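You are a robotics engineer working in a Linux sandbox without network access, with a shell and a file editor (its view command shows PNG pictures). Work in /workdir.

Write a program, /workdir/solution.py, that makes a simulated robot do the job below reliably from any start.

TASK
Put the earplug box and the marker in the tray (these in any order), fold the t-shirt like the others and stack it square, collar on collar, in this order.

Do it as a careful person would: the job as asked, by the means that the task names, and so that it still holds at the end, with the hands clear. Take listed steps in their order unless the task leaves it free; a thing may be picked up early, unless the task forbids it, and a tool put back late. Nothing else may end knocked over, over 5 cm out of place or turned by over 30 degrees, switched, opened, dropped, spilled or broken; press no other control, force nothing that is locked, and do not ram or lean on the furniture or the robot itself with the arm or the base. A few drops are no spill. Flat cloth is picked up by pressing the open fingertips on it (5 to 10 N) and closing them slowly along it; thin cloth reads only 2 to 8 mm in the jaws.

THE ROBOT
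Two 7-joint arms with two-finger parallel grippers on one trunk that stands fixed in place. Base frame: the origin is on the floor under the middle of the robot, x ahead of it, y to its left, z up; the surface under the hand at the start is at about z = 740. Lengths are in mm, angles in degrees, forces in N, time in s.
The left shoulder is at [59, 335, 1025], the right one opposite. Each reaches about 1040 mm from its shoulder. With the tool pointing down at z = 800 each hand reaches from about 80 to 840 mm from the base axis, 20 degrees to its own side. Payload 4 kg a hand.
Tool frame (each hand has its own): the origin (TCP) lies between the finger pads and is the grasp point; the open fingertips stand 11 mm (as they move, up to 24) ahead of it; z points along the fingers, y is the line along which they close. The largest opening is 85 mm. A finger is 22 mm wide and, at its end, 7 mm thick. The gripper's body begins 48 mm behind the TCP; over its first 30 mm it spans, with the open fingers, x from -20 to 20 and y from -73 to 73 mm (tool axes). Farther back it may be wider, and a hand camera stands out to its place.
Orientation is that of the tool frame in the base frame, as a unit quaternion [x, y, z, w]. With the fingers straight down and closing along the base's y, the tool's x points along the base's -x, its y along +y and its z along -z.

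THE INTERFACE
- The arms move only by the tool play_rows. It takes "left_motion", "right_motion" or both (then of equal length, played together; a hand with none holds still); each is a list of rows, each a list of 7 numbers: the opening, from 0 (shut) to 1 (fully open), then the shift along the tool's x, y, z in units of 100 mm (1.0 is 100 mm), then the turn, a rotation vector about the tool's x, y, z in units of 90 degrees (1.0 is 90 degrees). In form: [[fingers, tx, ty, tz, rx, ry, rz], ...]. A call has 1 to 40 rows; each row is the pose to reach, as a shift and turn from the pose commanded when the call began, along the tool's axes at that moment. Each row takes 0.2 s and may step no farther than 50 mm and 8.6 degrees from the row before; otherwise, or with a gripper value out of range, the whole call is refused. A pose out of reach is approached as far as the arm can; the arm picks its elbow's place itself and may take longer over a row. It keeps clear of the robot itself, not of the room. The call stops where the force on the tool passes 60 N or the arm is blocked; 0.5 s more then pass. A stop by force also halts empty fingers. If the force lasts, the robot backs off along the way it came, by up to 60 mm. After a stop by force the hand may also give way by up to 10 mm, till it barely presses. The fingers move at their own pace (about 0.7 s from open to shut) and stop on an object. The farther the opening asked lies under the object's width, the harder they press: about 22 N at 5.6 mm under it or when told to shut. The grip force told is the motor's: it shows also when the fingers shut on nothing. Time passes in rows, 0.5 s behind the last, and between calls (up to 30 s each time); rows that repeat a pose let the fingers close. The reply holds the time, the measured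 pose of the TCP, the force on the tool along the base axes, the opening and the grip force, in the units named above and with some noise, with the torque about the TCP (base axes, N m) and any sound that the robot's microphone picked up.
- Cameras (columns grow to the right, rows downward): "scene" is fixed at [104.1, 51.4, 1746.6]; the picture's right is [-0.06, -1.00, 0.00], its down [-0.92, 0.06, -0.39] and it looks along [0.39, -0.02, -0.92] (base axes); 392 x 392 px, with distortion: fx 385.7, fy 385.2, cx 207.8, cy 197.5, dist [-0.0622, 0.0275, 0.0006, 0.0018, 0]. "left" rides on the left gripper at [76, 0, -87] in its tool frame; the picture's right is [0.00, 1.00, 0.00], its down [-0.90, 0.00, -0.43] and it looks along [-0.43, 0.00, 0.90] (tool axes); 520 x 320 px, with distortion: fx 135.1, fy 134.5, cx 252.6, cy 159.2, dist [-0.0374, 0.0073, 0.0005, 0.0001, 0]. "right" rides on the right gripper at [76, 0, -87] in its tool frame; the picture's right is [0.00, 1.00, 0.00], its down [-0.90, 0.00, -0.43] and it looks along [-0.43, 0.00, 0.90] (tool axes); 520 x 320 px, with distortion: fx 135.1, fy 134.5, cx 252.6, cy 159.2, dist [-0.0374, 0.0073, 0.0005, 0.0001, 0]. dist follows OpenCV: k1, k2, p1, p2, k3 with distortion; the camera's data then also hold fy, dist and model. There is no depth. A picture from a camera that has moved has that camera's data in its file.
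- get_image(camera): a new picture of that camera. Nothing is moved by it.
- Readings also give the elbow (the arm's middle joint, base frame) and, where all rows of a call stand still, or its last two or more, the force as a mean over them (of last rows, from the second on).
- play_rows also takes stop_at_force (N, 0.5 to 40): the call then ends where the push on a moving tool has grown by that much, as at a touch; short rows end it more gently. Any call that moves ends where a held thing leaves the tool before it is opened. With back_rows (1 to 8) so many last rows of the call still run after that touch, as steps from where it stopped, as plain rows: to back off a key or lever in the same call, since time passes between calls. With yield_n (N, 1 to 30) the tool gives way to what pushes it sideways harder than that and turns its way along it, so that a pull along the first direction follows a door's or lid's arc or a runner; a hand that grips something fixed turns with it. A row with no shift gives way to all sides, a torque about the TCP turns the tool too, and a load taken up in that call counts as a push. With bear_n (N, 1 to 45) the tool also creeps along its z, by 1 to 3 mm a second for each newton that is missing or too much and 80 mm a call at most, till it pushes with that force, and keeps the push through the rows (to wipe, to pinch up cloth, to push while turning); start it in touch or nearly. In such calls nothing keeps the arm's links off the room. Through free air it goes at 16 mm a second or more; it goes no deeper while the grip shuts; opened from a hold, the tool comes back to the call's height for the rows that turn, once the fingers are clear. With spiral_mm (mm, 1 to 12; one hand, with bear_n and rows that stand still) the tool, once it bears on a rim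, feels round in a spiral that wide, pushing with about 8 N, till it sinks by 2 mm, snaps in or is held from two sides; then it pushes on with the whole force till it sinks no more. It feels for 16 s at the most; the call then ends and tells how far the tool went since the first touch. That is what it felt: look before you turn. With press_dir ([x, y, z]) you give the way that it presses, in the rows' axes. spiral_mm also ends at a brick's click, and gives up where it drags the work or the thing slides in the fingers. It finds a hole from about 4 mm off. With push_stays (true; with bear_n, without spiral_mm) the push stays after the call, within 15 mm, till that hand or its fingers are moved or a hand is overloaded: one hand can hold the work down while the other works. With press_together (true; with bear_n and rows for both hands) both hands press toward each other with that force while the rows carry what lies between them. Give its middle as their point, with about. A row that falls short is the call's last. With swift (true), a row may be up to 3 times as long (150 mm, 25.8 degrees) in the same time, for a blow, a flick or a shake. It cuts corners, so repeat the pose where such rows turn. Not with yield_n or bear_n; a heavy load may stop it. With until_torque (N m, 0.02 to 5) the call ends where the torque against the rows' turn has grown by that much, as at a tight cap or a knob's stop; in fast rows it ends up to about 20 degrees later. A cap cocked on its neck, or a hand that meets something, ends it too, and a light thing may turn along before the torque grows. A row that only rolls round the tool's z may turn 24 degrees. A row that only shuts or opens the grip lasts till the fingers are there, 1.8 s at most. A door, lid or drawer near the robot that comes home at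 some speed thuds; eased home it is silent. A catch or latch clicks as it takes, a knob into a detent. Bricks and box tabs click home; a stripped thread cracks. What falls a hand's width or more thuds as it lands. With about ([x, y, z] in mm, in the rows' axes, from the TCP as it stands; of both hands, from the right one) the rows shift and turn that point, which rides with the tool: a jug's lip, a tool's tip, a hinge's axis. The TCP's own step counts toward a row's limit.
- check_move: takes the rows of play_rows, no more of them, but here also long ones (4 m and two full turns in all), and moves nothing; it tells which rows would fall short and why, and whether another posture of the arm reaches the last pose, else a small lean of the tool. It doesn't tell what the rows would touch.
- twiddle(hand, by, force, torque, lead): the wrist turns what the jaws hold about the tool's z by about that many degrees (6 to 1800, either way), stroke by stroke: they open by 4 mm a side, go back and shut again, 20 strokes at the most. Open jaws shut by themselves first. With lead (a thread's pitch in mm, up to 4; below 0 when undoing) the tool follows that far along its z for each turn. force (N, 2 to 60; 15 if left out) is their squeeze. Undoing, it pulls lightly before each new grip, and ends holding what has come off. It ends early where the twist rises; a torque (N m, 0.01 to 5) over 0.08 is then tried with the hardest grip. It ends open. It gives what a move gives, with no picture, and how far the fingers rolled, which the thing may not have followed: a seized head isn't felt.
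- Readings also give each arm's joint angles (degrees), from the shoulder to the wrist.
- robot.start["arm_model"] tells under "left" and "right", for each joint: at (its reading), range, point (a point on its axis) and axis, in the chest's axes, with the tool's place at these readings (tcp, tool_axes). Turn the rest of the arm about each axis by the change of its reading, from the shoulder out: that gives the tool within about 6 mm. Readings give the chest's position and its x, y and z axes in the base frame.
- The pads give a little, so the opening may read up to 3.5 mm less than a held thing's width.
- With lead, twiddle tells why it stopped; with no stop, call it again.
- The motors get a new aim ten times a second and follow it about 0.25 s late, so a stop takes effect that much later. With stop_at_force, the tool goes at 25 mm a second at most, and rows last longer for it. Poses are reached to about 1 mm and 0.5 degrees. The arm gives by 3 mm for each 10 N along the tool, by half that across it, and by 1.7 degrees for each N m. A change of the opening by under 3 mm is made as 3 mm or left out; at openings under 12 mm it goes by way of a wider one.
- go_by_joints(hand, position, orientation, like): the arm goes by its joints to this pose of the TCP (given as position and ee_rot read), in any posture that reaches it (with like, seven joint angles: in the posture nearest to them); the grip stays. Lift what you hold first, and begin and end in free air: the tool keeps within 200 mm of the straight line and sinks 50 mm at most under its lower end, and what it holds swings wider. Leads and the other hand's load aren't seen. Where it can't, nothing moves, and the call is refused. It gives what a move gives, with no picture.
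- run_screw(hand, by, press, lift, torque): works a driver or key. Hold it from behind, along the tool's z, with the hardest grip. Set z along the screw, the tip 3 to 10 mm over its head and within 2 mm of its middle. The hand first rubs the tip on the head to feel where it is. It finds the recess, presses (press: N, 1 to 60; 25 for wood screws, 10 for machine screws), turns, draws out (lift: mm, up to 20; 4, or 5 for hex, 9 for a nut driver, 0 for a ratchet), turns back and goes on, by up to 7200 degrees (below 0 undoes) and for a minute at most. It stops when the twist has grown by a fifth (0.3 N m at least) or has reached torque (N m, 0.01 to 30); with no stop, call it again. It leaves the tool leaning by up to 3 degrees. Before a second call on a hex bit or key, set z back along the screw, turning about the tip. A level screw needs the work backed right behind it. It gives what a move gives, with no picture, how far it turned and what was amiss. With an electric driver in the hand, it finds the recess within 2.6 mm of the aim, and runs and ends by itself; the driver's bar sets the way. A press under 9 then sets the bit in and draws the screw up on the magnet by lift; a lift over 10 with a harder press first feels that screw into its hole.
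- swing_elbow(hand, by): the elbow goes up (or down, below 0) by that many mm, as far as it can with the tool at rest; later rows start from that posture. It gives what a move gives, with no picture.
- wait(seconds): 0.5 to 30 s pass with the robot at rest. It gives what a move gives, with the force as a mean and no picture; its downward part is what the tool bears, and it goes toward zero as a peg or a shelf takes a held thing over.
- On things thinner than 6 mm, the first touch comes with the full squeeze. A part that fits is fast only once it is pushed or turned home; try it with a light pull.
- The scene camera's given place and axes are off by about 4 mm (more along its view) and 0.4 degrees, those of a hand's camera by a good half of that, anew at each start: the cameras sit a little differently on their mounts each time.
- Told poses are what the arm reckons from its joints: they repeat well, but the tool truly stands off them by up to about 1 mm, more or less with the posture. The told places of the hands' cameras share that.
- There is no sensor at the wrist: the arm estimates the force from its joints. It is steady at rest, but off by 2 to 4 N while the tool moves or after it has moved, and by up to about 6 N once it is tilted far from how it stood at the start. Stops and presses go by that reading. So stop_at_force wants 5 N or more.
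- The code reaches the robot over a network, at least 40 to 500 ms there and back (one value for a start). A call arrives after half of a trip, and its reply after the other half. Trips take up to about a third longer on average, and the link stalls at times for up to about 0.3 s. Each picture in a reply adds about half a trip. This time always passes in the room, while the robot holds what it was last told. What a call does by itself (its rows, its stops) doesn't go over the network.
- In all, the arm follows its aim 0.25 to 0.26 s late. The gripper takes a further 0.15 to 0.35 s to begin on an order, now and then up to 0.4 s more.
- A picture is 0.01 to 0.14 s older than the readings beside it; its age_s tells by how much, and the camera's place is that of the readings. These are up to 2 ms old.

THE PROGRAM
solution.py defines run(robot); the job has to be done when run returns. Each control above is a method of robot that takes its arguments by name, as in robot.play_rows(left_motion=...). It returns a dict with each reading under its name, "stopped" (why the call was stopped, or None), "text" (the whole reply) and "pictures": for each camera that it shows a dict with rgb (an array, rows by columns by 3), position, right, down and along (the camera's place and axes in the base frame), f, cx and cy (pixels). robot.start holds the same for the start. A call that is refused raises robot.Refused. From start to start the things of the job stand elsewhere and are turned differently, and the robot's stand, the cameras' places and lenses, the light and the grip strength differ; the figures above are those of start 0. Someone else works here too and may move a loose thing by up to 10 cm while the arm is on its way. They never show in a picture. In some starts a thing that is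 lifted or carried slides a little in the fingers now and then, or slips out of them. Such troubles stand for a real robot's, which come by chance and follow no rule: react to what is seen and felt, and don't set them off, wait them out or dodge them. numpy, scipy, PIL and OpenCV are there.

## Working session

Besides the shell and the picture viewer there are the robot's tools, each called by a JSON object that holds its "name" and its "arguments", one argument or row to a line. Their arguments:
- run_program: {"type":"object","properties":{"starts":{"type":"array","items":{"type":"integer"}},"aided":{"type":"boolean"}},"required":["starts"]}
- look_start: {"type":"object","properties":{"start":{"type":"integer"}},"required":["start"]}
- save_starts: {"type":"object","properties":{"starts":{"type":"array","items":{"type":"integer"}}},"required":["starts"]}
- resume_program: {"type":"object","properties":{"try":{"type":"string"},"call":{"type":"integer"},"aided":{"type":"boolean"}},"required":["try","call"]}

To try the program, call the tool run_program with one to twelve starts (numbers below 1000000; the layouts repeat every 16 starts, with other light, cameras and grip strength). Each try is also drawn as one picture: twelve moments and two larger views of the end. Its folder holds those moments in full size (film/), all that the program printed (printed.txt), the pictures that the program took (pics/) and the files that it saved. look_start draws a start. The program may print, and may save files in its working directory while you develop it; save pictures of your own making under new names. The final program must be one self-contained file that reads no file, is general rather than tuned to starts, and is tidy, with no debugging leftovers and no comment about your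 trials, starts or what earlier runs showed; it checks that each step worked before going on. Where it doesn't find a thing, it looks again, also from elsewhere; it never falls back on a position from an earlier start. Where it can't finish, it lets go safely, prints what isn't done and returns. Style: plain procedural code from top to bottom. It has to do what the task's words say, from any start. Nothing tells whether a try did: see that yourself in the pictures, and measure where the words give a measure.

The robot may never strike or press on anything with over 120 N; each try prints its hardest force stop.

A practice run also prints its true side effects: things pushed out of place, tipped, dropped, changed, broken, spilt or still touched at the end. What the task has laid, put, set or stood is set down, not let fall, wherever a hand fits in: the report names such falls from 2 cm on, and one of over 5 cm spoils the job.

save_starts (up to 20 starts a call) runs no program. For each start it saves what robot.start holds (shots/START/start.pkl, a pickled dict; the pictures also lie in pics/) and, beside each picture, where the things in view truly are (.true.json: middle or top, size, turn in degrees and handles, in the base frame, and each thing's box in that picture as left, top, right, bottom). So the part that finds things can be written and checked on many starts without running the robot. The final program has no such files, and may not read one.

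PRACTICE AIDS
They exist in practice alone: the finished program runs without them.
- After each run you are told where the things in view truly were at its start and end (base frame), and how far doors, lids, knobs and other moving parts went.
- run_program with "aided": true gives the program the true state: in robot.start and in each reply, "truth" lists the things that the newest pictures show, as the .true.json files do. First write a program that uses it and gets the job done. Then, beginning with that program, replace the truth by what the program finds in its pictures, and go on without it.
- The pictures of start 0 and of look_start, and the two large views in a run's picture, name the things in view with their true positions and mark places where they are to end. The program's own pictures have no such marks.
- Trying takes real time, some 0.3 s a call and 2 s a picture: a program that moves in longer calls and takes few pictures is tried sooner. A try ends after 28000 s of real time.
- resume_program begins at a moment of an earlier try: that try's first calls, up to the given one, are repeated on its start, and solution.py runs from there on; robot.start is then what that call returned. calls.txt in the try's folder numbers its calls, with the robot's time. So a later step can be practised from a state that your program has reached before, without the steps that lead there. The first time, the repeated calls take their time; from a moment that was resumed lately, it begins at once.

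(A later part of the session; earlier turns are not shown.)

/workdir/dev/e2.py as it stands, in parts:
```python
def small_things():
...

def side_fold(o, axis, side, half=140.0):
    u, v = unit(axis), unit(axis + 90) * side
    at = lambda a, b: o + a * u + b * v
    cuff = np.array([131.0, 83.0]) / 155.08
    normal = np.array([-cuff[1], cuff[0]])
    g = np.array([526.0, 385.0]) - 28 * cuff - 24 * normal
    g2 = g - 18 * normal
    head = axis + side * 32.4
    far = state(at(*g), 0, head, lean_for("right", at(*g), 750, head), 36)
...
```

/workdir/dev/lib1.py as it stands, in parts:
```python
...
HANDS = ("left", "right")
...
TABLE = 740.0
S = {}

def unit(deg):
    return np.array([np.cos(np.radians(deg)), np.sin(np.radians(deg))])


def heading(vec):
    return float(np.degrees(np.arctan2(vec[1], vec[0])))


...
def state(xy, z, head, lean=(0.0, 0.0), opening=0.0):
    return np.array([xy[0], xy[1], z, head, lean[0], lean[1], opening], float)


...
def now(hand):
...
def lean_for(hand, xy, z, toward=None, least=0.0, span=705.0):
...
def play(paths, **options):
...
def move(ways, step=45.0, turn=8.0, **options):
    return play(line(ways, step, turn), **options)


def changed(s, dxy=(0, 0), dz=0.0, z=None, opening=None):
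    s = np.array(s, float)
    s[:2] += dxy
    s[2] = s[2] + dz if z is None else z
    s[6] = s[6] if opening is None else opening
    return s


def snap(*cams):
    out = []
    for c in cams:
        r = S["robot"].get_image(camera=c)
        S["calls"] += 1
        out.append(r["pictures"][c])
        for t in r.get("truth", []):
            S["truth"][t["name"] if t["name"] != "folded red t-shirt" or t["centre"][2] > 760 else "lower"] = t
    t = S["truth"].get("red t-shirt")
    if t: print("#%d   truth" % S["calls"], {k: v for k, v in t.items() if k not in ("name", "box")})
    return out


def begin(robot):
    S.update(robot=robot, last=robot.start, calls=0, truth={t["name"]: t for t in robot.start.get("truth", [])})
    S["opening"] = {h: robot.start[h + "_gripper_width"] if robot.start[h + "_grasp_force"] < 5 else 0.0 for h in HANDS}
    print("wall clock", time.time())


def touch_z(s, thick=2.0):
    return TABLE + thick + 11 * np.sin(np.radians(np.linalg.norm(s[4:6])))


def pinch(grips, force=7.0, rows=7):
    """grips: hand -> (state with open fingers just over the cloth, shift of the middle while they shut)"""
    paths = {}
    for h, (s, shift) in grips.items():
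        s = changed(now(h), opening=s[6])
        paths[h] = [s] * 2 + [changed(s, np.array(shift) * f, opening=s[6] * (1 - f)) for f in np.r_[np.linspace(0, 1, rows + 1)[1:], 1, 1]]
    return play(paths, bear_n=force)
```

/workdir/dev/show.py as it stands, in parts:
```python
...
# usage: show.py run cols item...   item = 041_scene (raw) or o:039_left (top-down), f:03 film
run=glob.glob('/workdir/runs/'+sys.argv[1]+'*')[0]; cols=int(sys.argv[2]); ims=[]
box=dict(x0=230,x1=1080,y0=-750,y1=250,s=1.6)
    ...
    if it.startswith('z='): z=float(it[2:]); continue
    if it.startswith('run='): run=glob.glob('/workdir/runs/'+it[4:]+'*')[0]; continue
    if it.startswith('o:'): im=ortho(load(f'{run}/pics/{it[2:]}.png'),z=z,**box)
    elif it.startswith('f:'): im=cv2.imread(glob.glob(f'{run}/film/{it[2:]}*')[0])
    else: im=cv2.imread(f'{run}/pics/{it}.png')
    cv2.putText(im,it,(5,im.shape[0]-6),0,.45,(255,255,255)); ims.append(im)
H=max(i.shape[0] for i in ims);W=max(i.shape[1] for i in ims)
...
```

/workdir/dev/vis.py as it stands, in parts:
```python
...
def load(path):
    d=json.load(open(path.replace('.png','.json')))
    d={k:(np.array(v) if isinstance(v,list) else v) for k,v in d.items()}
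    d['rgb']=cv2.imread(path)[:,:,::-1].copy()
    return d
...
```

View /tmp/s1.png

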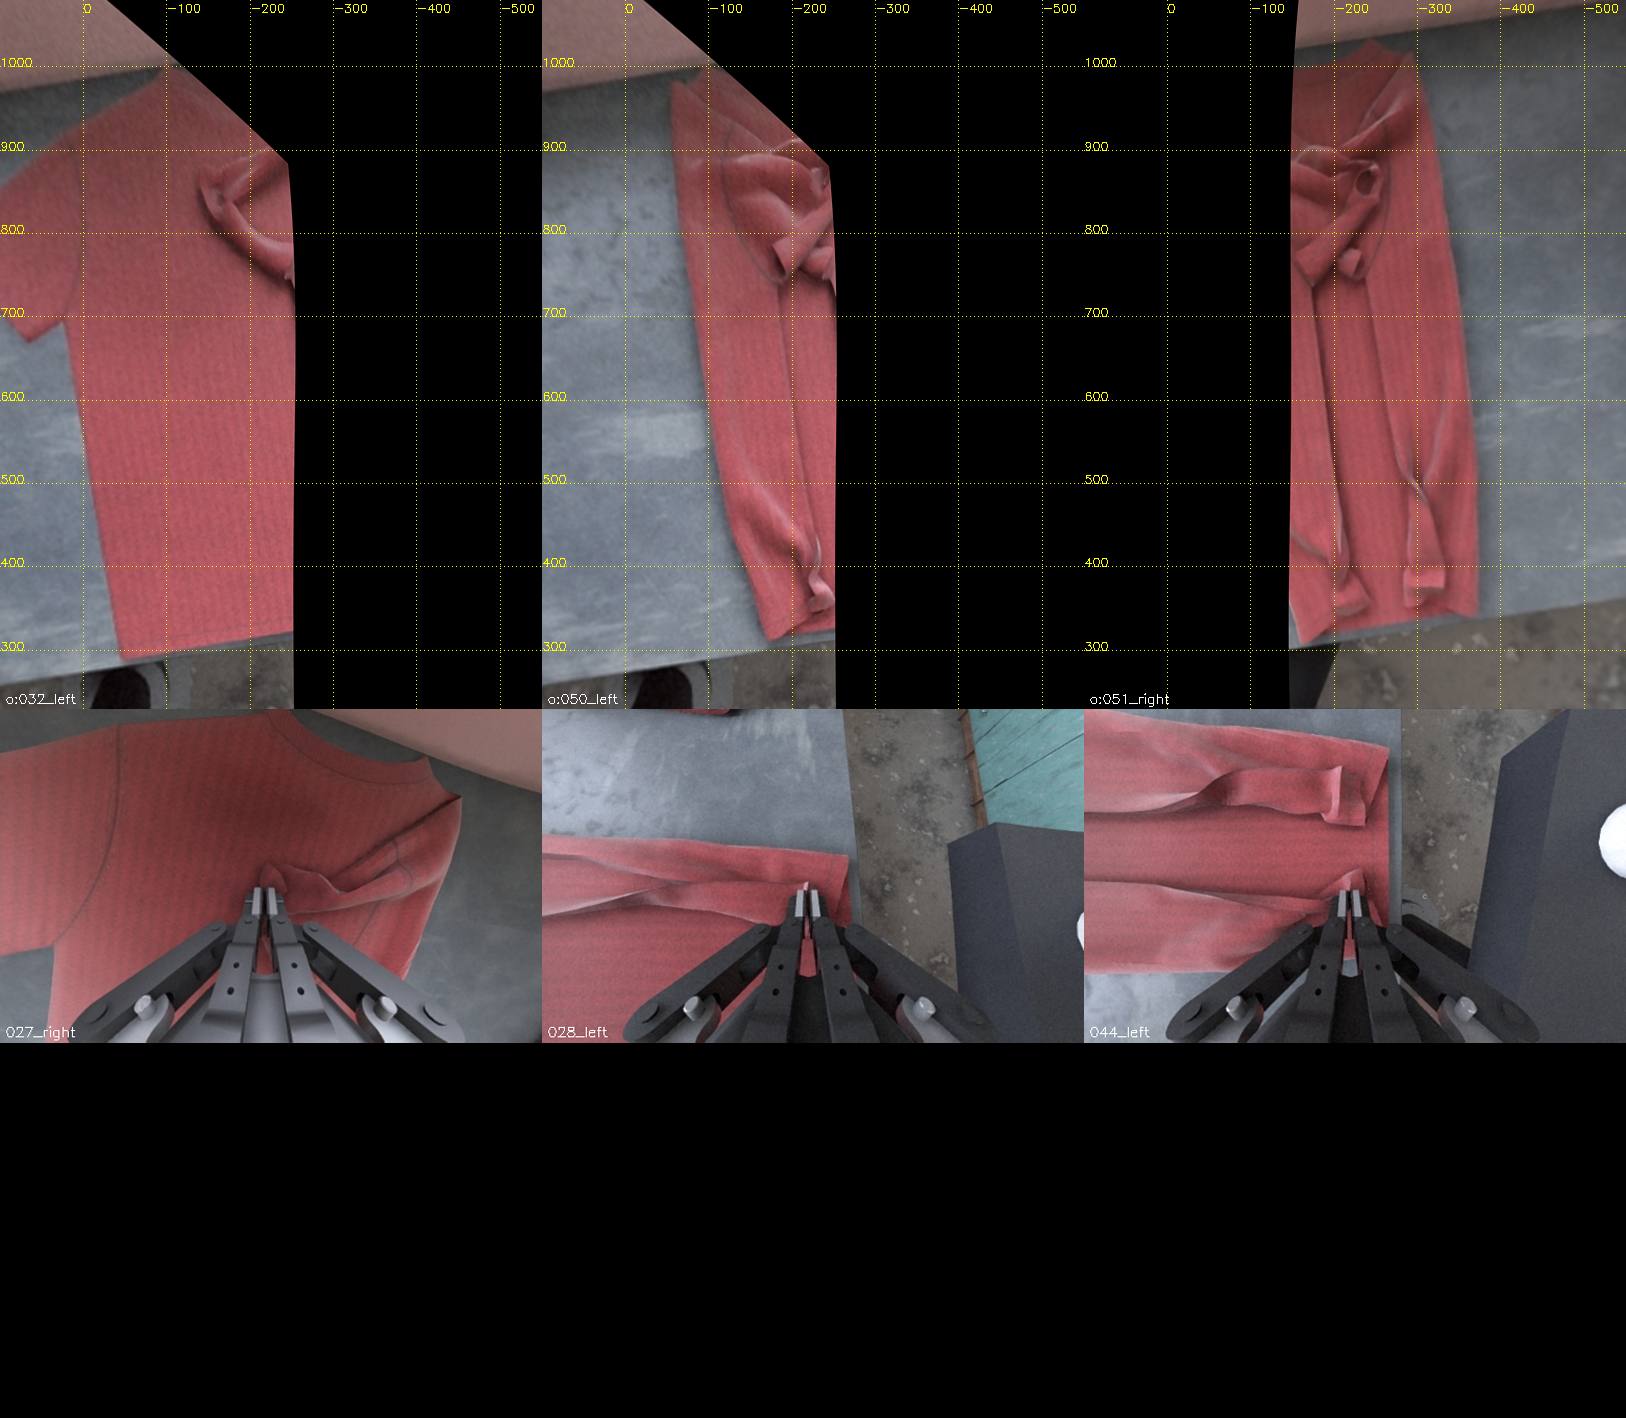

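View /tmp/s.png

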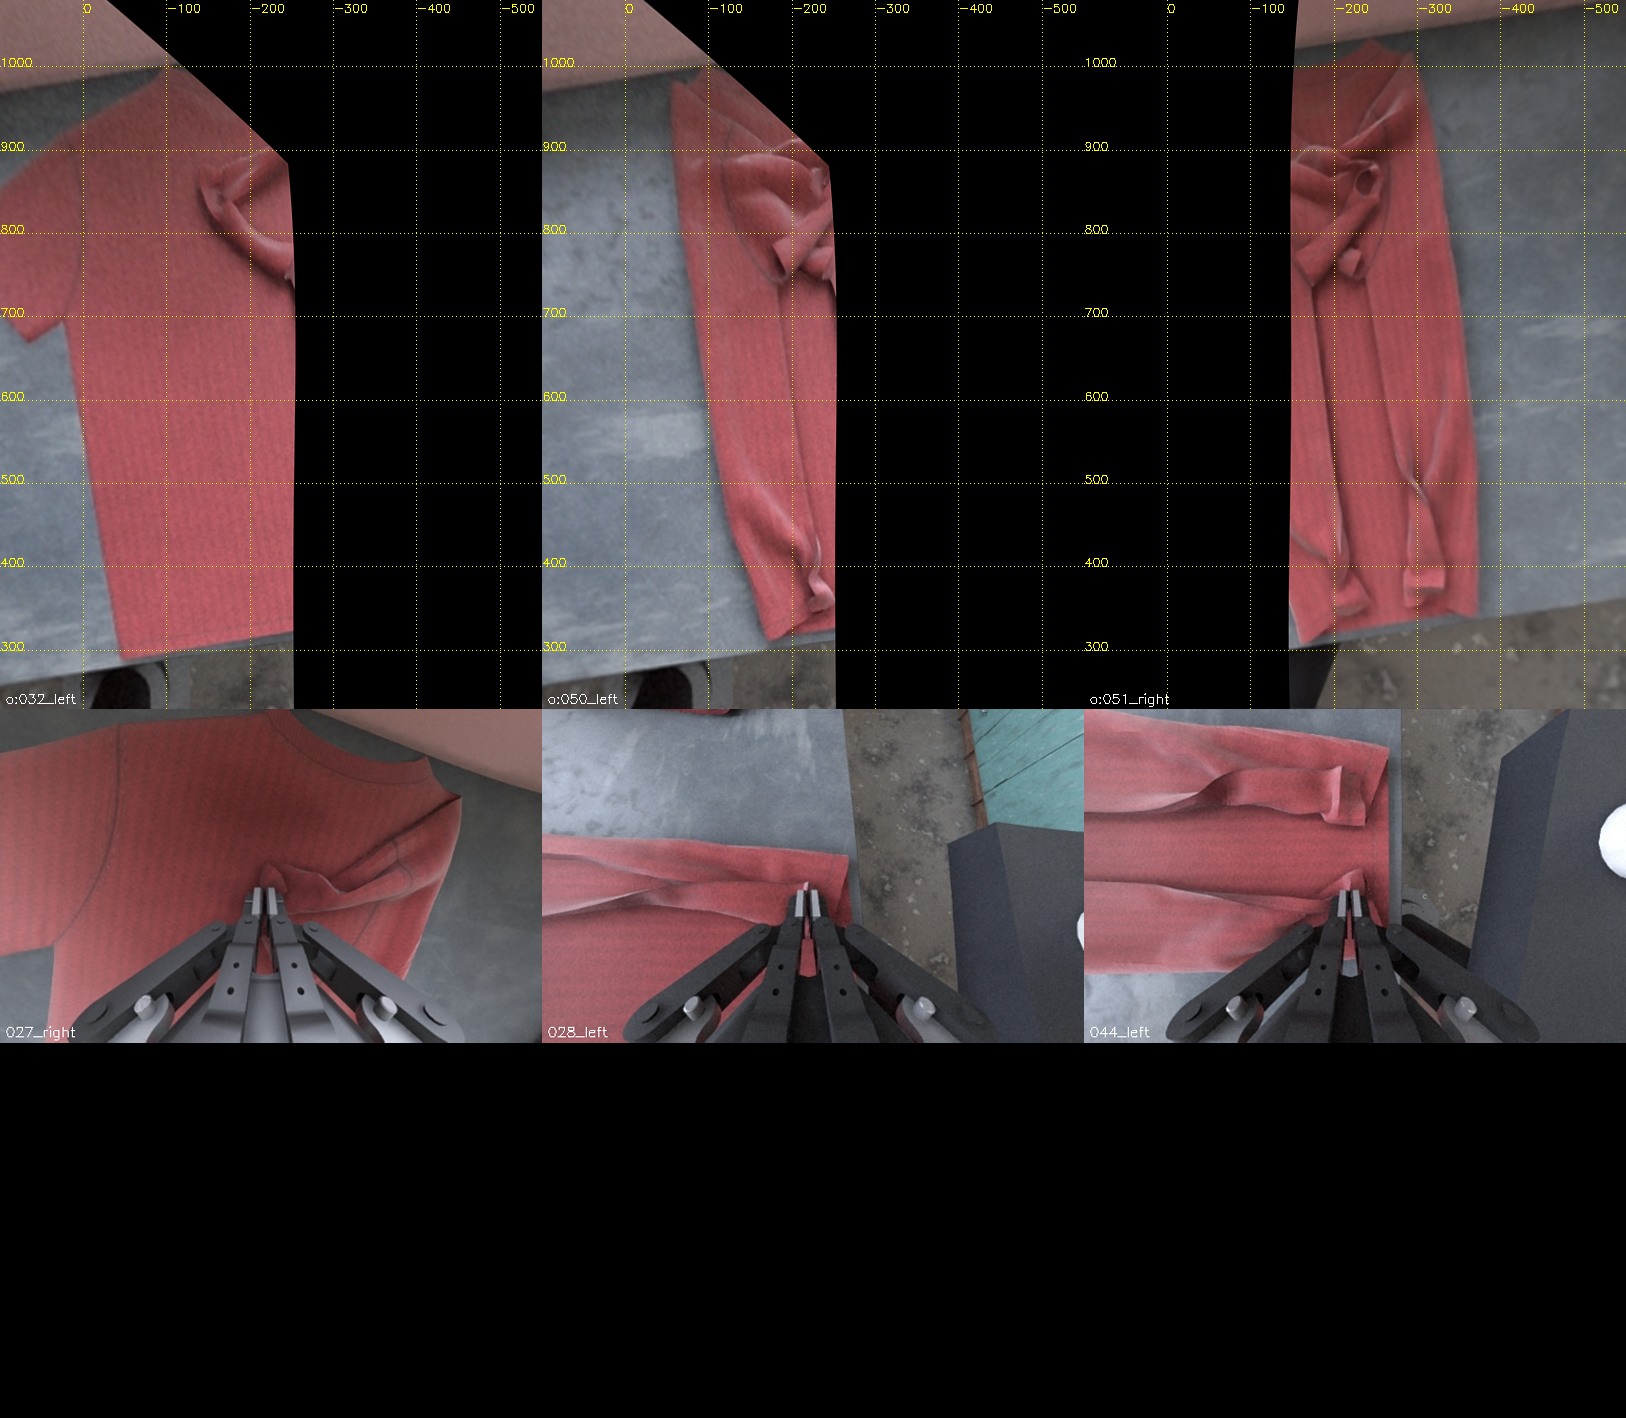

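```bash
cd /workdir; python3 - <<'E'
import re,pickle
s=open('dev/lib1.py').read()
s=s.replace('print(','log(')
s=s.replace('def unit(deg):','''def log(*a):
    with open("log.txt", "a") as f:
        print(*a, file=f)


def unit(deg):''',1)
s=s.replace('''def snap(*cams):
    out = []
    for c in cams:
        r = S["robot"].get_image(camera=c)
''','''def snap(*cams, name=None):
    out = []
    for c in cams:
        r = S["robot"].get_image(camera=c)
        if name:
            import json
            p = r["pictures"][c]
            cv2.imwrite(name + "_" + c + ".png", p["rgb"][:, :, ::-1])
            json.dump({**{k: (v.tolist() if isinstance(v, np.ndarray) else v) for k, v in p.items() if k != "rgb"}, "joints": {h: S["last"][h + "_joint angles"] for h in HANDS}, "opening": S["opening"]}, open(name + "_" + c + ".json", "w"))
''')
fp={i:pickle.load(open(f'shots/{i}/start.pkl','rb'))['left_position'] for i in range(16)}
s+='\n\nFP = %r\n\ndef which(robot):\n    return min(FP, key=lambda i: np.linalg.norm(np.array(FP[i]) - robot.start["left_position"]))\n'%fp
e=open('dev/e2.py').read()
s+=e[:e.index('def side_fold')]
open('dev/lib1.py','w').write(s)
s=open('dev/show.py').read()
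s=s.replace("load(f'{run}/pics/{it[2:]}.png')","load(find(it[2:]))").replace("cv2.imread(f'{run}/pics/{it}.png')","cv2.imread(find(it))")
s=s.replace("z=746\n","z=746\ndef find(n):\n    g=glob.glob(f'{run}/**/{n}.png',recursive=True)\n    return g[0] if g else '/workdir/shots/0/pics/000_scene.png'\n")
s=s.replace("run=glob.glob('/workdir/runs/'+sys.argv[1]+'*')[0]","run=glob.glob('/workdir/runs/'+sys.argv[1])[0]").replace("it[4:]+'*'","it[4:]").replace("cv2.putText(im,it,","cv2.putText(im,run.split('_')[-1]+' '+it,")
open('dev/show.py','w').write(s)
E
cat > dev/e3.py <<'E'

def fold_arc(s, e, height, n, power=1.5):
    out = []
    for f in np.linspace(0, 1, n + 1)[1:]:
        phi = np.pi * f
        r = (abs(np.cos(phi)) ** power + abs(np.sin(phi)) ** power) ** (-1 / power)
        p = s + (e - s) * (1 - r * np.cos(phi)) / 2
        p[2] += height * r * np.sin(phi)
        out.append(p)
    return out


def side_fold(o, axis, side, P, drag=0.0, half=140.0):
    u, v = unit(axis), unit(axis + 90) * side
    at = lambda a, b: o + a * u + b * v
    far_hand, hem_hand = HANDS if side > 0 else HANDS[::-1]
    cuff = np.array([131.0, 83.0]) / 155.08
    normal = np.array([-cuff[1], cuff[0]])
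    inset = P["inset"]; opening = inset + P["out"]
    g2 = np.array([526.0, 385.0]) - P["cuff"] * cuff - inset * normal
    g = g2 + opening / 2 * normal
    head = axis + side * 32.4
    far = state(at(*g), 0, head, lean_for(far_hand, at(*g), 750, head), opening)
    far[2] = touch_z(far) + 2
    h2 = np.array([P["hem_u"], 249 - inset]); h1 = h2 + [0, opening / 2]
    hem = state(at(*h1), 0, axis, lean_for(hem_hand, at(*h1), 750, axis, span=722), opening)
    hem[2] = touch_z(hem) + 2
    move({far_hand: [changed(far, z=830), changed(far, dz=25), far], hem_hand: [changed(hem, z=830), changed(hem, dz=25), hem]})
    snap(far_hand, hem_hand, name="pre%d" % side)
    pinch({far_hand: (far, at(*g2) - at(*g)), hem_hand: (hem, at(*h2) - at(*h1))}, rows=5)
    paths = {}
    for h, s, (a, b) in ((far_hand, far, g2), (hem_hand, hem, h2)):
        L = b - half
        land = at(a, half - L + 8 + drag)
        zr = P["zr"]
        e = state(land, TABLE + zr, axis, P["back"] * v) if h == hem_hand else state(land, TABLE + zr + 8, axis - side * 32, lean_for(h, land, 760))
        s = state(at(a, b), s[2], s[3], s[4:6])
        pre = []
        if drag:
            end = changed(s, (drag - 15) * v, z=TABLE + 55)
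            end[4:6] = s[4:6] * 0.7
            for f in np.linspace(0, 1, 11)[1:]:
                p = s + (end - s) * f; p[2] = s[2] + (end[2] - s[2]) * min(1, 2.5 * f)
                pre.append(p)
            s = changed(end, 15 * v, z=s[2])
        arc = fold_arc(s, e, 0.8 * L, 20)
        if drag:
            for i, p in enumerate(arc[:9]):
                p[2] = max(p[2], TABLE + 55)
            arc = arc[2:]
        paths[h] = pre + arc
    play(paths)
    snap(far_hand, hem_hand, name="held%d" % side)
    ends = {h: changed(p[-1], opening=P["open"]) for h, p in paths.items()}
    way = {hem_hand: -v, far_hand: -(v * normal[1] - u * normal[0])}
    play({h: [e] for h, e in ends.items()})
    move({h: [changed(e, way[h] * P["stroke"], dz=P["rise"]), changed(e, way[h] * (P["stroke"] + 10), dz=40), changed(e, way[h] * (P["stroke"] + 10), z=850)] for h, e in ends.items()}, step=25 if P["stroke"] > 20 else 40)


def survey(xy, name, axis=9):
    xy = np.array(xy) - 50 * unit(axis + 90)
    move({"left": [state((430, 260), 930, -30, (0, 0), 85)], "right": [changed(now("right"), z=900), state(xy, 1020, axis + 90, lean_for("right", xy, 1020, axis), 85)]})
    snap("right", "scene", name=name)


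def half_fold(o, axis, P, pull=290.0):
    u, v = unit(axis), unit(axis + 90)
    c = np.array(S["truth"]["red t-shirt"]["corners"])[:, :2]
    c = c[np.argsort((c - o) @ u)[:2]]
    c = c[np.argsort(-(c - o) @ v)]
    neck = np.array(S["truth"]["red t-shirt"]["neck"][:2])
    length = (neck - c.mean(0)) @ u
    inset = P["inset"] + 8; opening = inset + P["out2"]
    G = {}
    for h, p, sg in zip(HANDS, c, (1, -1)):
        G[h] = state(p - sg * 24 * v + (inset - opening / 2) * u, TABLE + 7, axis - 90 * sg, (0, 0), opening)
    move({h: [changed(s, z=830), changed(s, dz=25), s] for h, s in G.items()})
    snap("left", "right", name="preh")
    pinch({h: (s, opening / 2 * u) for h, s in G.items()}, rows=6)
    ways = {}
    for h, s in G.items():
        s = changed(s, opening / 2 * u, opening=0)
        ways[h] = [changed(s, -20 * u, dz=60), changed(s, -60 * u, dz=200), changed(s, -100 * u, dz=290)]
    move(ways, step=35)
    snap("scene", "right", name="pulled")
    neck = np.array(S["truth"]["red t-shirt"]["neck"][:2])
    for h, s in G.items():
        s = changed(s, opening / 2 * u, opening=0)
        d = (neck - s[:2]) @ u - 5 - inset
        e = changed(s, d * u, z=TABLE + 20)
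        ways[h] = [changed(e, -300 * u, z=TABLE + 290), changed(e, -170 * u, z=TABLE + 210), changed(e, -60 * u, z=TABLE + 100), changed(e, -15 * u, z=TABLE + 45), e]
    move(ways, step=35)
    snap("left", "right", name="heldh")
    ends = {h: changed(w[-1], opening=P["open"]) for h, w in ways.items()}
    play({h: [e] for h, e in ends.items()})
    move({h: [changed(e, u * P["stroke"], dz=P["rise"]), changed(e, u * (P["stroke"] + 10), dz=40), changed(e, u * (P["stroke"] + 10), z=850)] for h, e in ends.items()}, step=25)


def page_flip(axis, P):
    u, v = unit(axis), unit(axis + 90)
    c = np.array(S["truth"]["red t-shirt"]["corners"])[:, :2]
    c = c[np.argsort(-c @ v)]
    edge = c[:2].mean(0); width = (c[:2].mean(0) - c[2:].mean(0)) @ v
    pile = S["truth"]["folded red t-shirt"]; pc = np.array(pile["centre"][:2]); pa = pile["yaw"] + 90
    pv = unit(pa + 90)
    s = state(edge - 22 * v, TABLE + 14, axis, 30 * u - 8 * v, 64)
    move({"right": [changed(s, z=850), changed(s, dz=25), s]})
    pinch({"right": (s, -32 * v)}, rows=9, force=8)
    snap("right", name="pinchp")
    s = changed(s, -32 * v, opening=0); s[4:6] = 30 * u
    L = width - 50
    move({"right": [changed(s, -30 * v, dz=70), changed(s, -0.7 * L * v, dz=L), changed(s, -L * v, z=779 + L + 50)]}, step=35)
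    snap("scene", "right", name="hang")
    land = pc - (143 - 50) * pv
    e = state(land, 779 + 22, pa, lean_for("right", land, 800, pa - 20))
    a = state(land + (L + 20) * pv, 779 + L + 30, pa, 30 * unit(pa))
    move({"right": [a, changed(a, z=779 + L - 15), changed((a + e) / 2, dz=5), e]}, step=30)
    snap("right", name="heldp")
    e = changed(e, opening=50)
    play({"right": [e]})
    move({"right": [changed(e, -20 * pv, dz=30), changed(e, -10 * pv, z=900)]})
    xy = pc + 40 * pv - 130 * unit(pa)
    move({"right": [state(xy, 1020, -30, lean_for("right", xy, 1020, -30, least=20), 85)]})
    snap("right", "scene", name="end")


BASE = dict(inset=20, out=5, cuff=77, hem_u=18, zr=12, back=0, open=24, stroke=40, rise=0, out2=4)
VARIANTS = {1: {}, 3: dict(inset=14), 4: dict(inset=28, cuff=45), 5: dict(back=40, cuff=45, out2=-2), 7: dict(stroke=10, rise=15, zr=18, back=40),
            8: dict(inset=28, out=-2, zr=8, cuff=100, out2=-2), 9: dict(inset=14, back=50, cuff=60, zr=15), 10: dict(inset=24, out=0, zr=7, stroke=60, cuff=60)}


def run(robot):
    begin(robot)
    P = {**BASE, **VARIANTS[which(robot)]}
    log(P)
    c = np.array(S["truth"]["red t-shirt"]["own_corners"])[:, :2]
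    o = (c[0] + c[1]) / 2
    axis = heading(c[1] - c[0]) - 90
    small_things()
    move({"right": [state((520, -480), 1030, 130, (0, 0), 85), state((560, -560), 1030, 60, (10, -10), 85)]})
    snap("right", name="pile")
    move({"right": [state((400, -200), 900, 9, (0, 0), 85)], "left": [state((600, 200), 900, 20, (0, 0), 85)]})
    side_fold(o, axis, 1, P, drag=200)
    survey(o + 350 * unit(axis) + 130 * unit(axis + 90), "f1")
    c = np.array(S["truth"]["red t-shirt"]["own_corners"])[:, :2]
    axis2 = heading(c[3] - c[0]) + np.degrees(np.arctan2(362 - 249, 549))
    o2 = c[0] + 249 * unit(axis2 + 90)
    log("frame", axis, axis2, o, o2, (o2 - o) @ unit(axis), (o2 - o) @ unit(axis + 90))
    move({"right": [state((750, -350), 900, -10, (15, 0), 85)], "left": [state((380, -100), 900, 0, (0, 0), 85)]})
    side_fold(o2, axis2, -1, P)
    survey(o2 + 350 * unit(axis2), "f2")
    half_fold(o2, axis2, P)
    survey(o2 + 250 * unit(axis2), "f3")
    page_flip(axis2, P)
    log("wall clock", time.time())
E
cat dev/lib1.py dev/e3.py > solution.py
```

```text
(no output)
```

{"name": "run_program", "arguments": {
  "starts": [1,3,4,5,7,8,9,10],
  "aided": true
}}

```text
start 1: the program crashed; ended at 71 s after 31 calls; force stops 0; side effects: none; picture: runs/005_start1/film.png
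truly, at the start (base frame, mm): earplug box middle [321.0, 70.0, 751.0], turned -39.0 degrees; tray inside top [381.0, 245.0, 744.0], turned -95.0 degrees; marker middle [447.0, 79.0, 749.0], turned 16.0 degrees; red t-shirt middle [694.0, -223.0, 742.0], its own corners (two of the hem, then the upper outer ends) [[370.0, -526.0, 742.0], [292.0, -35.0, 742.0], [817.0, 163.0, 741.0], [930.0, -552.0, 741.0]], the middle of its top edge [1003.0, -174.0, 742.0], 100% lying open; tray middle [381.0, 245.0, 755.0], turned -95.0 degrees
truly, at the end (base frame, mm): earplug box middle [383.0, 271.0, 755.0], turned -4.0 degrees; tray inside top [381.0, 245.0, 744.0], turned -95.0 degrees; marker middle [379.0, 223.0, 753.0], turned -5.0 degrees; red t-shirt middle [699.0, -95.0, 745.0], its own corners (two of the hem, then the upper outer ends) [[420.0, -393.0, 742.0], [301.0, 50.0, 744.0], [756.0, -19.0, 764.0], [941.0, -363.0, 741.0]], the middle of its top edge [983.0, 19.0, 742.0], 80% lying open; folded red t-shirt middle [715.0, -732.0, 750.0], turned -91.0 degrees; folded red t-shirt middle [709.0, -737.0, 769.0], turned -88.0 degrees
Traceback (most recent call last):
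  File "solution.py", line 325, in run
    side_fold(o2, axis2, -1, P)
    ~~~~~~~~~^^^^^^^^^^^^^^^^^^
  File "solution.py", line 227, in side_fold
    play(paths)
    ~~~~^^^^^^^
  File "solution.py", line 80, in play
    r = S["last"] = S["robot"].play_rows(**motions, **options)
                    ~~~~~~~~~~~~~~~~~~~~^^^^^^^^^^^^^^^^^^^^^^
Refused: row 1 steps farther than a row can; nothing moved

start 3: the program crashed; ended at 59 s after 31 calls; force stops 0; side effects: none; picture: runs/005_start3/film.png
truly, at the start (base frame, mm): earplug box middle [377.0, 118.0, 751.0], turned -53.0 degrees; tray inside top [415.0, 249.0, 744.0], turned -74.0 degrees; marker middle [510.0, 136.0, 749.0], turned -3.0 degrees; red t-shirt middle [694.0, -223.0, 742.0], its own corners (two of the hem, then the upper outer ends) [[370.0, -526.0, 742.0], [292.0, -35.0, 742.0], [817.0, 163.0, 741.0], [930.0, -552.0, 741.0]], the middle of its top edge [1003.0, -174.0, 742.0], 100% lying open; tray middle [415.0, 249.0, 755.0], turned -74.0 degrees
truly, at the end (base frame, mm): earplug box middle [408.0, 274.0, 755.0], turned 17.0 degrees; tray inside top [415.0, 249.0, 744.0], turned -74.0 degrees; marker middle [421.0, 227.0, 753.0], turned 16.0 degrees; red t-shirt middle [695.0, -90.0, 745.0], its own corners (two of the hem, then the upper outer ends) [[417.0, -396.0, 742.0], [297.0, 45.0, 743.0], [748.0, 22.0, 770.0], [940.0, -363.0, 741.0]], the middle of its top edge [980.0, 19.0, 742.0], 81% lying open; folded red t-shirt middle [679.0, -727.0, 750.0], turned -85.0 degrees; folded red t-shirt middle [673.0, -733.0, 769.0], turned -82.0 degrees
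Traceback (most recent call last):
  File "solution.py", line 325, in run
    side_fold(o2, axis2, -1, P)
    ~~~~~~~~~^^^^^^^^^^^^^^^^^^
  File "solution.py", line 227, in side_fold
    play(paths)
    ~~~~^^^^^^^
  File "solution.py", line 80, in play
    r = S["last"] = S["robot"].play_rows(**motions, **options)
                    ~~~~~~~~~~~~~~~~~~~~^^^^^^^^^^^^^^^^^^^^^^
Refused: row 1 steps farther than a row can; nothing moved

start 4: the program crashed; ended at 62 s after 31 calls; force stops 0; side effects: none; picture: runs/005_start4/film.png
truly, at the start (base frame, mm): earplug box middle [444.0, 25.0, 751.0], turned -87.0 degrees; tray inside top [465.0, 273.0, 744.0], turned -63.0 degrees; marker middle [548.0, 89.0, 749.0], turned -6.0 degrees; red t-shirt middle [694.0, -223.0, 742.0], its own corners (two of the hem, then the upper outer ends) [[370.0, -526.0, 742.0], [292.0, -34.0, 742.0], [816.0, 163.0, 741.0], [931.0, -551.0, 741.0]], the middle of its top edge [1003.0, -173.0, 742.0], 100% lying open; tray middle [465.0, 273.0, 755.0], turned -63.0 degrees
truly, at the end (base frame, mm): earplug box middle [453.0, 297.0, 755.0], turned 28.0 degrees; tray inside top [465.0, 273.0, 744.0], turned -63.0 degrees; marker middle [476.0, 254.0, 753.0], turned 27.0 degrees; red t-shirt middle [664.0, -83.0, 744.0], its own corners (two of the hem, then the upper outer ends) [[334.0, -342.0, 742.0], [298.0, -50.0, 758.0], [845.0, -77.0, 752.0], [893.0, -370.0, 741.0]], the middle of its top edge [965.0, 8.0, 742.0], 80% lying open; folded red t-shirt middle [656.0, -709.0, 750.0], turned -92.0 degrees; folded red t-shirt middle [650.0, -715.0, 769.0], turned -89.0 degrees
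Traceback (most recent call last):
  File "solution.py", line 325, in run
    side_fold(o2, axis2, -1, P)
    ~~~~~~~~~^^^^^^^^^^^^^^^^^^
  File "solution.py", line 227, in side_fold
    play(paths)
    ~~~~^^^^^^^
  File "solution.py", line 80, in play
    r = S["last"] = S["robot"].play_rows(**motions, **options)
                    ~~~~~~~~~~~~~~~~~~~~^^^^^^^^^^^^^^^^^^^^^^
Refused: row 1 steps farther than a row can; nothing moved

start 5: the program crashed; ended at 63 s after 31 calls; force stops 0; side effects: none; picture: runs/005_start5/film.png
truly, at the start (base frame, mm): earplug box middle [333.0, 60.0, 751.0], turned -85.0 degrees; tray inside top [381.0, 263.0, 744.0], turned -70.0 degrees; marker middle [452.0, 113.0, 749.0], turned -32.0 degrees; red t-shirt middle [694.0, -223.0, 742.0], its own corners (two of the hem, then the upper outer ends) [[370.0, -526.0, 742.0], [292.0, -34.0, 742.0], [816.0, 163.0, 741.0], [931.0, -551.0, 741.0]], the middle of its top edge [1003.0, -173.0, 742.0], 100% lying open; tray middle [381.0, 263.0, 755.0], turned -70.0 degrees
truly, at the end (base frame, mm): earplug box middle [372.0, 287.0, 755.0], turned 20.0 degrees; tray inside top [381.0, 263.0, 744.0], turned -70.0 degrees; marker middle [387.0, 242.0, 753.0], turned -160.0 degrees; red t-shirt middle [705.0, -93.0, 744.0], its own corners (two of the hem, then the upper outer ends) [[428.0, -399.0, 742.0], [300.0, 49.0, 747.0], [847.0, -48.0, 746.0], [953.0, -360.0, 741.0]], the middle of its top edge [989.0, 22.0, 742.0], 82% lying open
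Traceback (most recent call last):
  File "solution.py", line 325, in run
    side_fold(o2, axis2, -1, P)
    ~~~~~~~~~^^^^^^^^^^^^^^^^^^
  File "solution.py", line 227, in side_fold
    play(paths)
    ~~~~^^^^^^^
  File "solution.py", line 80, in play
    r = S["last"] = S["robot"].play_rows(**motions, **options)
                    ~~~~~~~~~~~~~~~~~~~~^^^^^^^^^^^^^^^^^^^^^^
Refused: row 1 steps farther than a row can; nothing moved

start 7: the program crashed; ended at 61 s after 31 calls; force stops 0; side effects: none; picture: runs/005_start7/film.png
truly, at the start (base frame, mm): earplug box middle [453.0, 65.0, 751.0], turned -32.0 degrees; tray inside top [383.0, 264.0, 744.0], turned -44.0 degrees; marker middle [583.0, 92.0, 749.0], turned 21.0 degrees; red t-shirt middle [694.0, -223.0, 742.0], its own corners (two of the hem, then the upper outer ends) [[370.0, -526.0, 742.0], [292.0, -35.0, 742.0], [817.0, 163.0, 741.0], [930.0, -552.0, 741.0]], the middle of its top edge [1003.0, -174.0, 742.0], 100% lying open; tray middle [383.0, 264.0, 755.0], turned -44.0 degrees
truly, at the end (base frame, mm): earplug box middle [364.0, 282.0, 755.0], turned 47.0 degrees; tray inside top [383.0, 264.0, 744.0], turned -44.0 degrees; marker middle [397.0, 248.0, 753.0], turned 46.0 degrees; red t-shirt middle [696.0, -89.0, 745.0], its own corners (two of the hem, then the upper outer ends) [[419.0, -390.0, 742.0], [302.0, 47.0, 742.0], [828.0, -12.0, 753.0], [941.0, -356.0, 741.0]], the middle of its top edge [979.0, 26.0, 742.0], 80% lying open
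Traceback (most recent call last):
  File "solution.py", line 325, in run
    side_fold(o2, axis2, -1, P)
    ~~~~~~~~~^^^^^^^^^^^^^^^^^^
  File "solution.py", line 227, in side_fold
    play(paths)
    ~~~~^^^^^^^
  File "solution.py", line 80, in play
    r = S["last"] = S["robot"].play_rows(**motions, **options)
                    ~~~~~~~~~~~~~~~~~~~~^^^^^^^^^^^^^^^^^^^^^^
Refused: row 1 steps farther than a row can; nothing moved

start 8: the program crashed; ended at 68 s after 31 calls; force stops 0; side effects: none; picture: runs/005_start8/film.png
truly, at the start (base frame, mm): earplug box middle [340.0, 40.0, 751.0], turned -85.0 degrees; tray inside top [385.0, 252.0, 744.0], turned -96.0 degrees; marker middle [449.0, 105.0, 749.0], turned -28.0 degrees; red t-shirt middle [694.0, -223.0, 742.0], its own corners (two of the hem, then the upper outer ends) [[370.0, -526.0, 742.0], [292.0, -35.0, 742.0], [817.0, 163.0, 741.0], [930.0, -552.0, 741.0]], the middle of its top edge [1003.0, -174.0, 742.0], 100% lying open; tray middle [385.0, 252.0, 755.0], turned -96.0 degrees
truly, at the end (base frame, mm): earplug box middle [389.0, 279.0, 755.0], turned -6.0 degrees; tray inside top [385.0, 252.0, 744.0], turned -96.0 degrees; marker middle [383.0, 231.0, 753.0], turned -6.0 degrees; red t-shirt middle [656.0, -83.0, 745.0], its own corners (two of the hem, then the upper outer ends) [[327.0, -339.0, 742.0], [299.0, -58.0, 759.0], [747.0, 12.0, 774.0], [879.0, -375.0, 741.0]], the middle of its top edge [957.0, 2.0, 742.0], 79% lying open; folded red t-shirt middle [619.0, -721.0, 750.0], turned -79.0 degrees; folded red t-shirt middle [614.0, -728.0, 769.0], turned -76.0 degrees
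Traceback (most recent call last):
  File "solution.py", line 325, in run
    side_fold(o2, axis2, -1, P)
    ~~~~~~~~~^^^^^^^^^^^^^^^^^^
  File "solution.py", line 227, in side_fold
    play(paths)
    ~~~~^^^^^^^
  File "solution.py", line 80, in play
    r = S["last"] = S["robot"].play_rows(**motions, **options)
                    ~~~~~~~~~~~~~~~~~~~~^^^^^^^^^^^^^^^^^^^^^^
Refused: row 1 steps farther than a row can; nothing moved

start 9: the program crashed; ended at 73 s after 31 calls; force stops 0; side effects: none; picture: runs/005_start9/film.png
truly, at the start (base frame, mm): earplug box middle [378.0, 101.0, 751.0], turned -36.0 degrees; tray inside top [384.0, 252.0, 744.0], turned -62.0 degrees; marker middle [540.0, 83.0, 749.0], turned 28.0 degrees; red t-shirt middle [694.0, -223.0, 742.0], its own corners (two of the hem, then the upper outer ends) [[370.0, -526.0, 742.0], [292.0, -35.0, 742.0], [817.0, 163.0, 741.0], [930.0, -552.0, 741.0]], the middle of its top edge [1003.0, -174.0, 742.0], 100% lying open; tray middle [384.0, 252.0, 755.0], turned -62.0 degrees
truly, at the end (base frame, mm): earplug box middle [373.0, 275.0, 755.0], turned 29.0 degrees; tray inside top [384.0, 252.0, 744.0], turned -62.0 degrees; marker middle [394.0, 233.0, 753.0], turned 28.0 degrees; red t-shirt middle [699.0, -89.0, 745.0], its own corners (two of the hem, then the upper outer ends) [[424.0, -398.0, 742.0], [299.0, 47.0, 743.0], [769.0, 3.0, 773.0], [947.0, -359.0, 741.0]], the middle of its top edge [982.0, 23.0, 742.0], 81% lying open; folded red t-shirt middle [614.0, -701.0, 750.0], turned -84.0 degrees; folded red t-shirt middle [608.0, -707.0, 769.0], turned -81.0 degrees
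Traceback (most recent call last):
  File "solution.py", line 325, in run
    side_fold(o2, axis2, -1, P)
    ~~~~~~~~~^^^^^^^^^^^^^^^^^^
  File "solution.py", line 227, in side_fold
    play(paths)
    ~~~~^^^^^^^
  File "solution.py", line 80, in play
    r = S["last"] = S["robot"].play_rows(**motions, **options)
                    ~~~~~~~~~~~~~~~~~~~~^^^^^^^^^^^^^^^^^^^^^^
Refused: row 1 steps farther than a row can; nothing moved

start 10: the program crashed; ended at 63 s after 31 calls; force stops 0; side effects: none; picture: runs/005_start10/film.png
truly, at the start (base frame, mm): earplug box middle [388.0, 90.0, 751.0], turned -55.0 degrees; tray inside top [401.0, 279.0, 744.0], turned -112.0 degrees; marker middle [602.0, 123.0, 749.0], turned -6.0 degrees; red t-shirt middle [694.0, -223.0, 742.0], its own corners (two of the hem, then the upper outer ends) [[370.0, -526.0, 742.0], [292.0, -34.0, 742.0], [816.0, 163.0, 741.0], [931.0, -551.0, 741.0]], the middle of its top edge [1003.0, -173.0, 742.0], 100% lying open; tray middle [401.0, 279.0, 755.0], turned -112.0 degrees
truly, at the end (base frame, mm): earplug box middle [410.0, 303.0, 755.0], turned -21.0 degrees; tray inside top [401.0, 279.0, 744.0], turned -112.0 degrees; marker middle [393.0, 259.0, 753.0], turned -22.0 degrees; red t-shirt middle [703.0, -91.0, 745.0], its own corners (two of the hem, then the upper outer ends) [[426.0, -397.0, 742.0], [303.0, 44.0, 742.0], [845.0, -41.0, 745.0], [950.0, -357.0, 741.0]], the middle of its top edge [984.0, 25.0, 742.0], 81% lying open; folded red t-shirt middle [628.0, -697.0, 750.0], turned -89.0 degrees; folded red t-shirt middle [622.0, -703.0, 769.0], turned -86.0 degrees
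Traceback (most recent call last):
  File "solution.py", line 325, in run
    side_fold(o2, axis2, -1, P)
    ~~~~~~~~~^^^^^^^^^^^^^^^^^^
  File "solution.py", line 227, in side_fold
    play(paths)
    ~~~~^^^^^^^
  File "solution.py", line 80, in play
    r = S["last"] = S["robot"].play_rows(**motions, **options)
                    ~~~~~~~~~~~~~~~~~~~~^^^^^^^^^^^^^^^^^^^^^^
Refused: row 1 steps farther than a row can; nothing moved
```

```bash
cd /workdir; ls runs/005_start4; for s in 1 3 4 5 7 8 9 10; do head -1 $(find runs/005_start$s -name log.txt); grep -E "^#(19|2[0-2]) " $(find runs/005_start$s -name log.txt) | grep -v truth | grep -E "^#19|^#20" | cut -c1-170; done; tail -n 18 $(find runs/005_start4 -name log.txt) | grep -v truth| cut -c1-250; python3 dev/show.py 005_start4 3 pre1_left pre1_right held1_left held1_right run=005_start1 pre1_right held1_right; cp /tmp/s.png /tmp/s1.png; python3 dev/show.py 005_start1 4 box=230,1050,-250,250,1.4 o:f1_right $(for s in 3 4 5 7 8 9 10; do echo run=005_start$s o:f1_right; done)
```

```text
calls.txt
f1_right.json
f1_right.png
f1_scene.json
f1_scene.png
film
film.png
held1_left.json
held1_left.png
held1_right.json
held1_right.png
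log.txt
pics
pile_right.json
pile_right.png
pre-1_left.json
pre-1_left.png
pre-1_right.json
pre-1_right.png
pre1_left.json
pre1_left.png
pre1_right.json
pre1_right.png
printed.txt
solution.py
wall clock 1798251781.0134866
wall clock 1798251780.1364143
wall clock 1798251781.1669002
wall clock 1798251781.8759918
wall clock 1798251806.3718772
wall clock 1798251806.5368865
wall clock 1798251781.2641518
wall clock 1798251780.490907
#11 t=25.9 real 3 n=17  | r [560, -560, 1030, 60, 10, -10] e[0, 0, 0] F[-2, 4, -5] w85.1
#13 t=31.1 real 5 n=22  | r [398, -201, 898, 9, 0, -1] e[-2, -1, -2] F[-1, 3, -4] w85.1 | l [600, 200, 900, 20, 0, 0] e[0, 0, 0] F[2, 0, 1] w85.1
#14 t=33.4 real 7 n=8  | l [763, 143, 746, 41, 7, 7] e[-1, -1, 0] F[0, -1, 1] w33.6 | r [312, -41, 745, 9, 0, 0] e[1, 1, 1] F[-1, 3, -4] w33.2
#17 t=36.0 real 35 n=9  | l [776, 133, 744, 41, 8, 7] e[1, 1, -2] F[-2, 0, 7] w3.2 | r [316, -55, 744, 9, 0, 1] e[1, 3, -1] F[-4, 6, 7] w2.9
#18 t=42.3 real 93 n=28  | l [803, -53, 756, -23, 22, -12] e[-1, -1, -4] F[-1, 0, 0] w3.2 | r [306, -16, 748, 9, 0, 0] e[-1, -2, -4] F[-1, 3, 2] w2.9
#21 t=43.9 real 14 n=1  | l [804, -52, 760, -23, 22, -11] e[0, 0, 0] F[-1, 0, -1] w24.3 | r [307, -14, 751, 9, 0, 0] e[0, 0, -1] F[-1, 2, -3] w23.6
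#22 t=45.9 real 14 n=7  | l [784, -98, 849, -23, 22, -11] e[0, 0, -1] F[0, -1, -1] w24.3 | r [314, -62, 850, 9, 0, 0] e[0, 0, 0] F[-1, 4, -4] w23.6
#23 t=51.3 real 5 n=24  | l [430, 259, 930, -30, 0, 0] e[0, -1, 0] F[-1, 0, 0] w85.1 | r [664, -147, 1019, 99, 2, 0] e[0, 0, -1] F[-3, 2, -3] w85.1
frame 9.008503742025155 8.763171991075406 [ 331. -280.] [296.06470031 -95.90669851] -5.678853434333401 187.29273728830645
#26 t=55.2 real 3 n=15  | r [749, -351, 900, -11, 15, 0] e[-1, -1, 0] F[-1, 5, -3] w85.1 | l [378, -100, 900, 0, 0, 0] e[-2, 0, 0] F[1, 0, 1] w85.1
#27 t=58.7 real 4 n=9  | r [838, -367, 830, -24, 14, -6] e[0, 0, 83] F[-3, 1, -1] w32.9 | l [352, -313, 836, 8, 2, 0] e[2, 15, 92] F[0, -1, 0] w33.6
     !! left hand out of reach, approached as far as the arm can: row 6 (row 6: the arm would meet the other arm; short by 16.0 mm and 1.0 degrees) [66.5, 67.2, 0.3, 26.4, 1.9, 85.7, -74.9] [-9.3, 72.4, -49.7, 28.8, 55.9, 76.1, -37.0]
#30 t=61.4 real 2 n=9  | r [849, -354, 812, -24, 14, -6] e[5, -2, -18] F[-2, 1, -1] w0.0 | l [351, -296, 821, 8, 2, 0] e[1, 0, -16] F[0, 1, -1] w0.0
```

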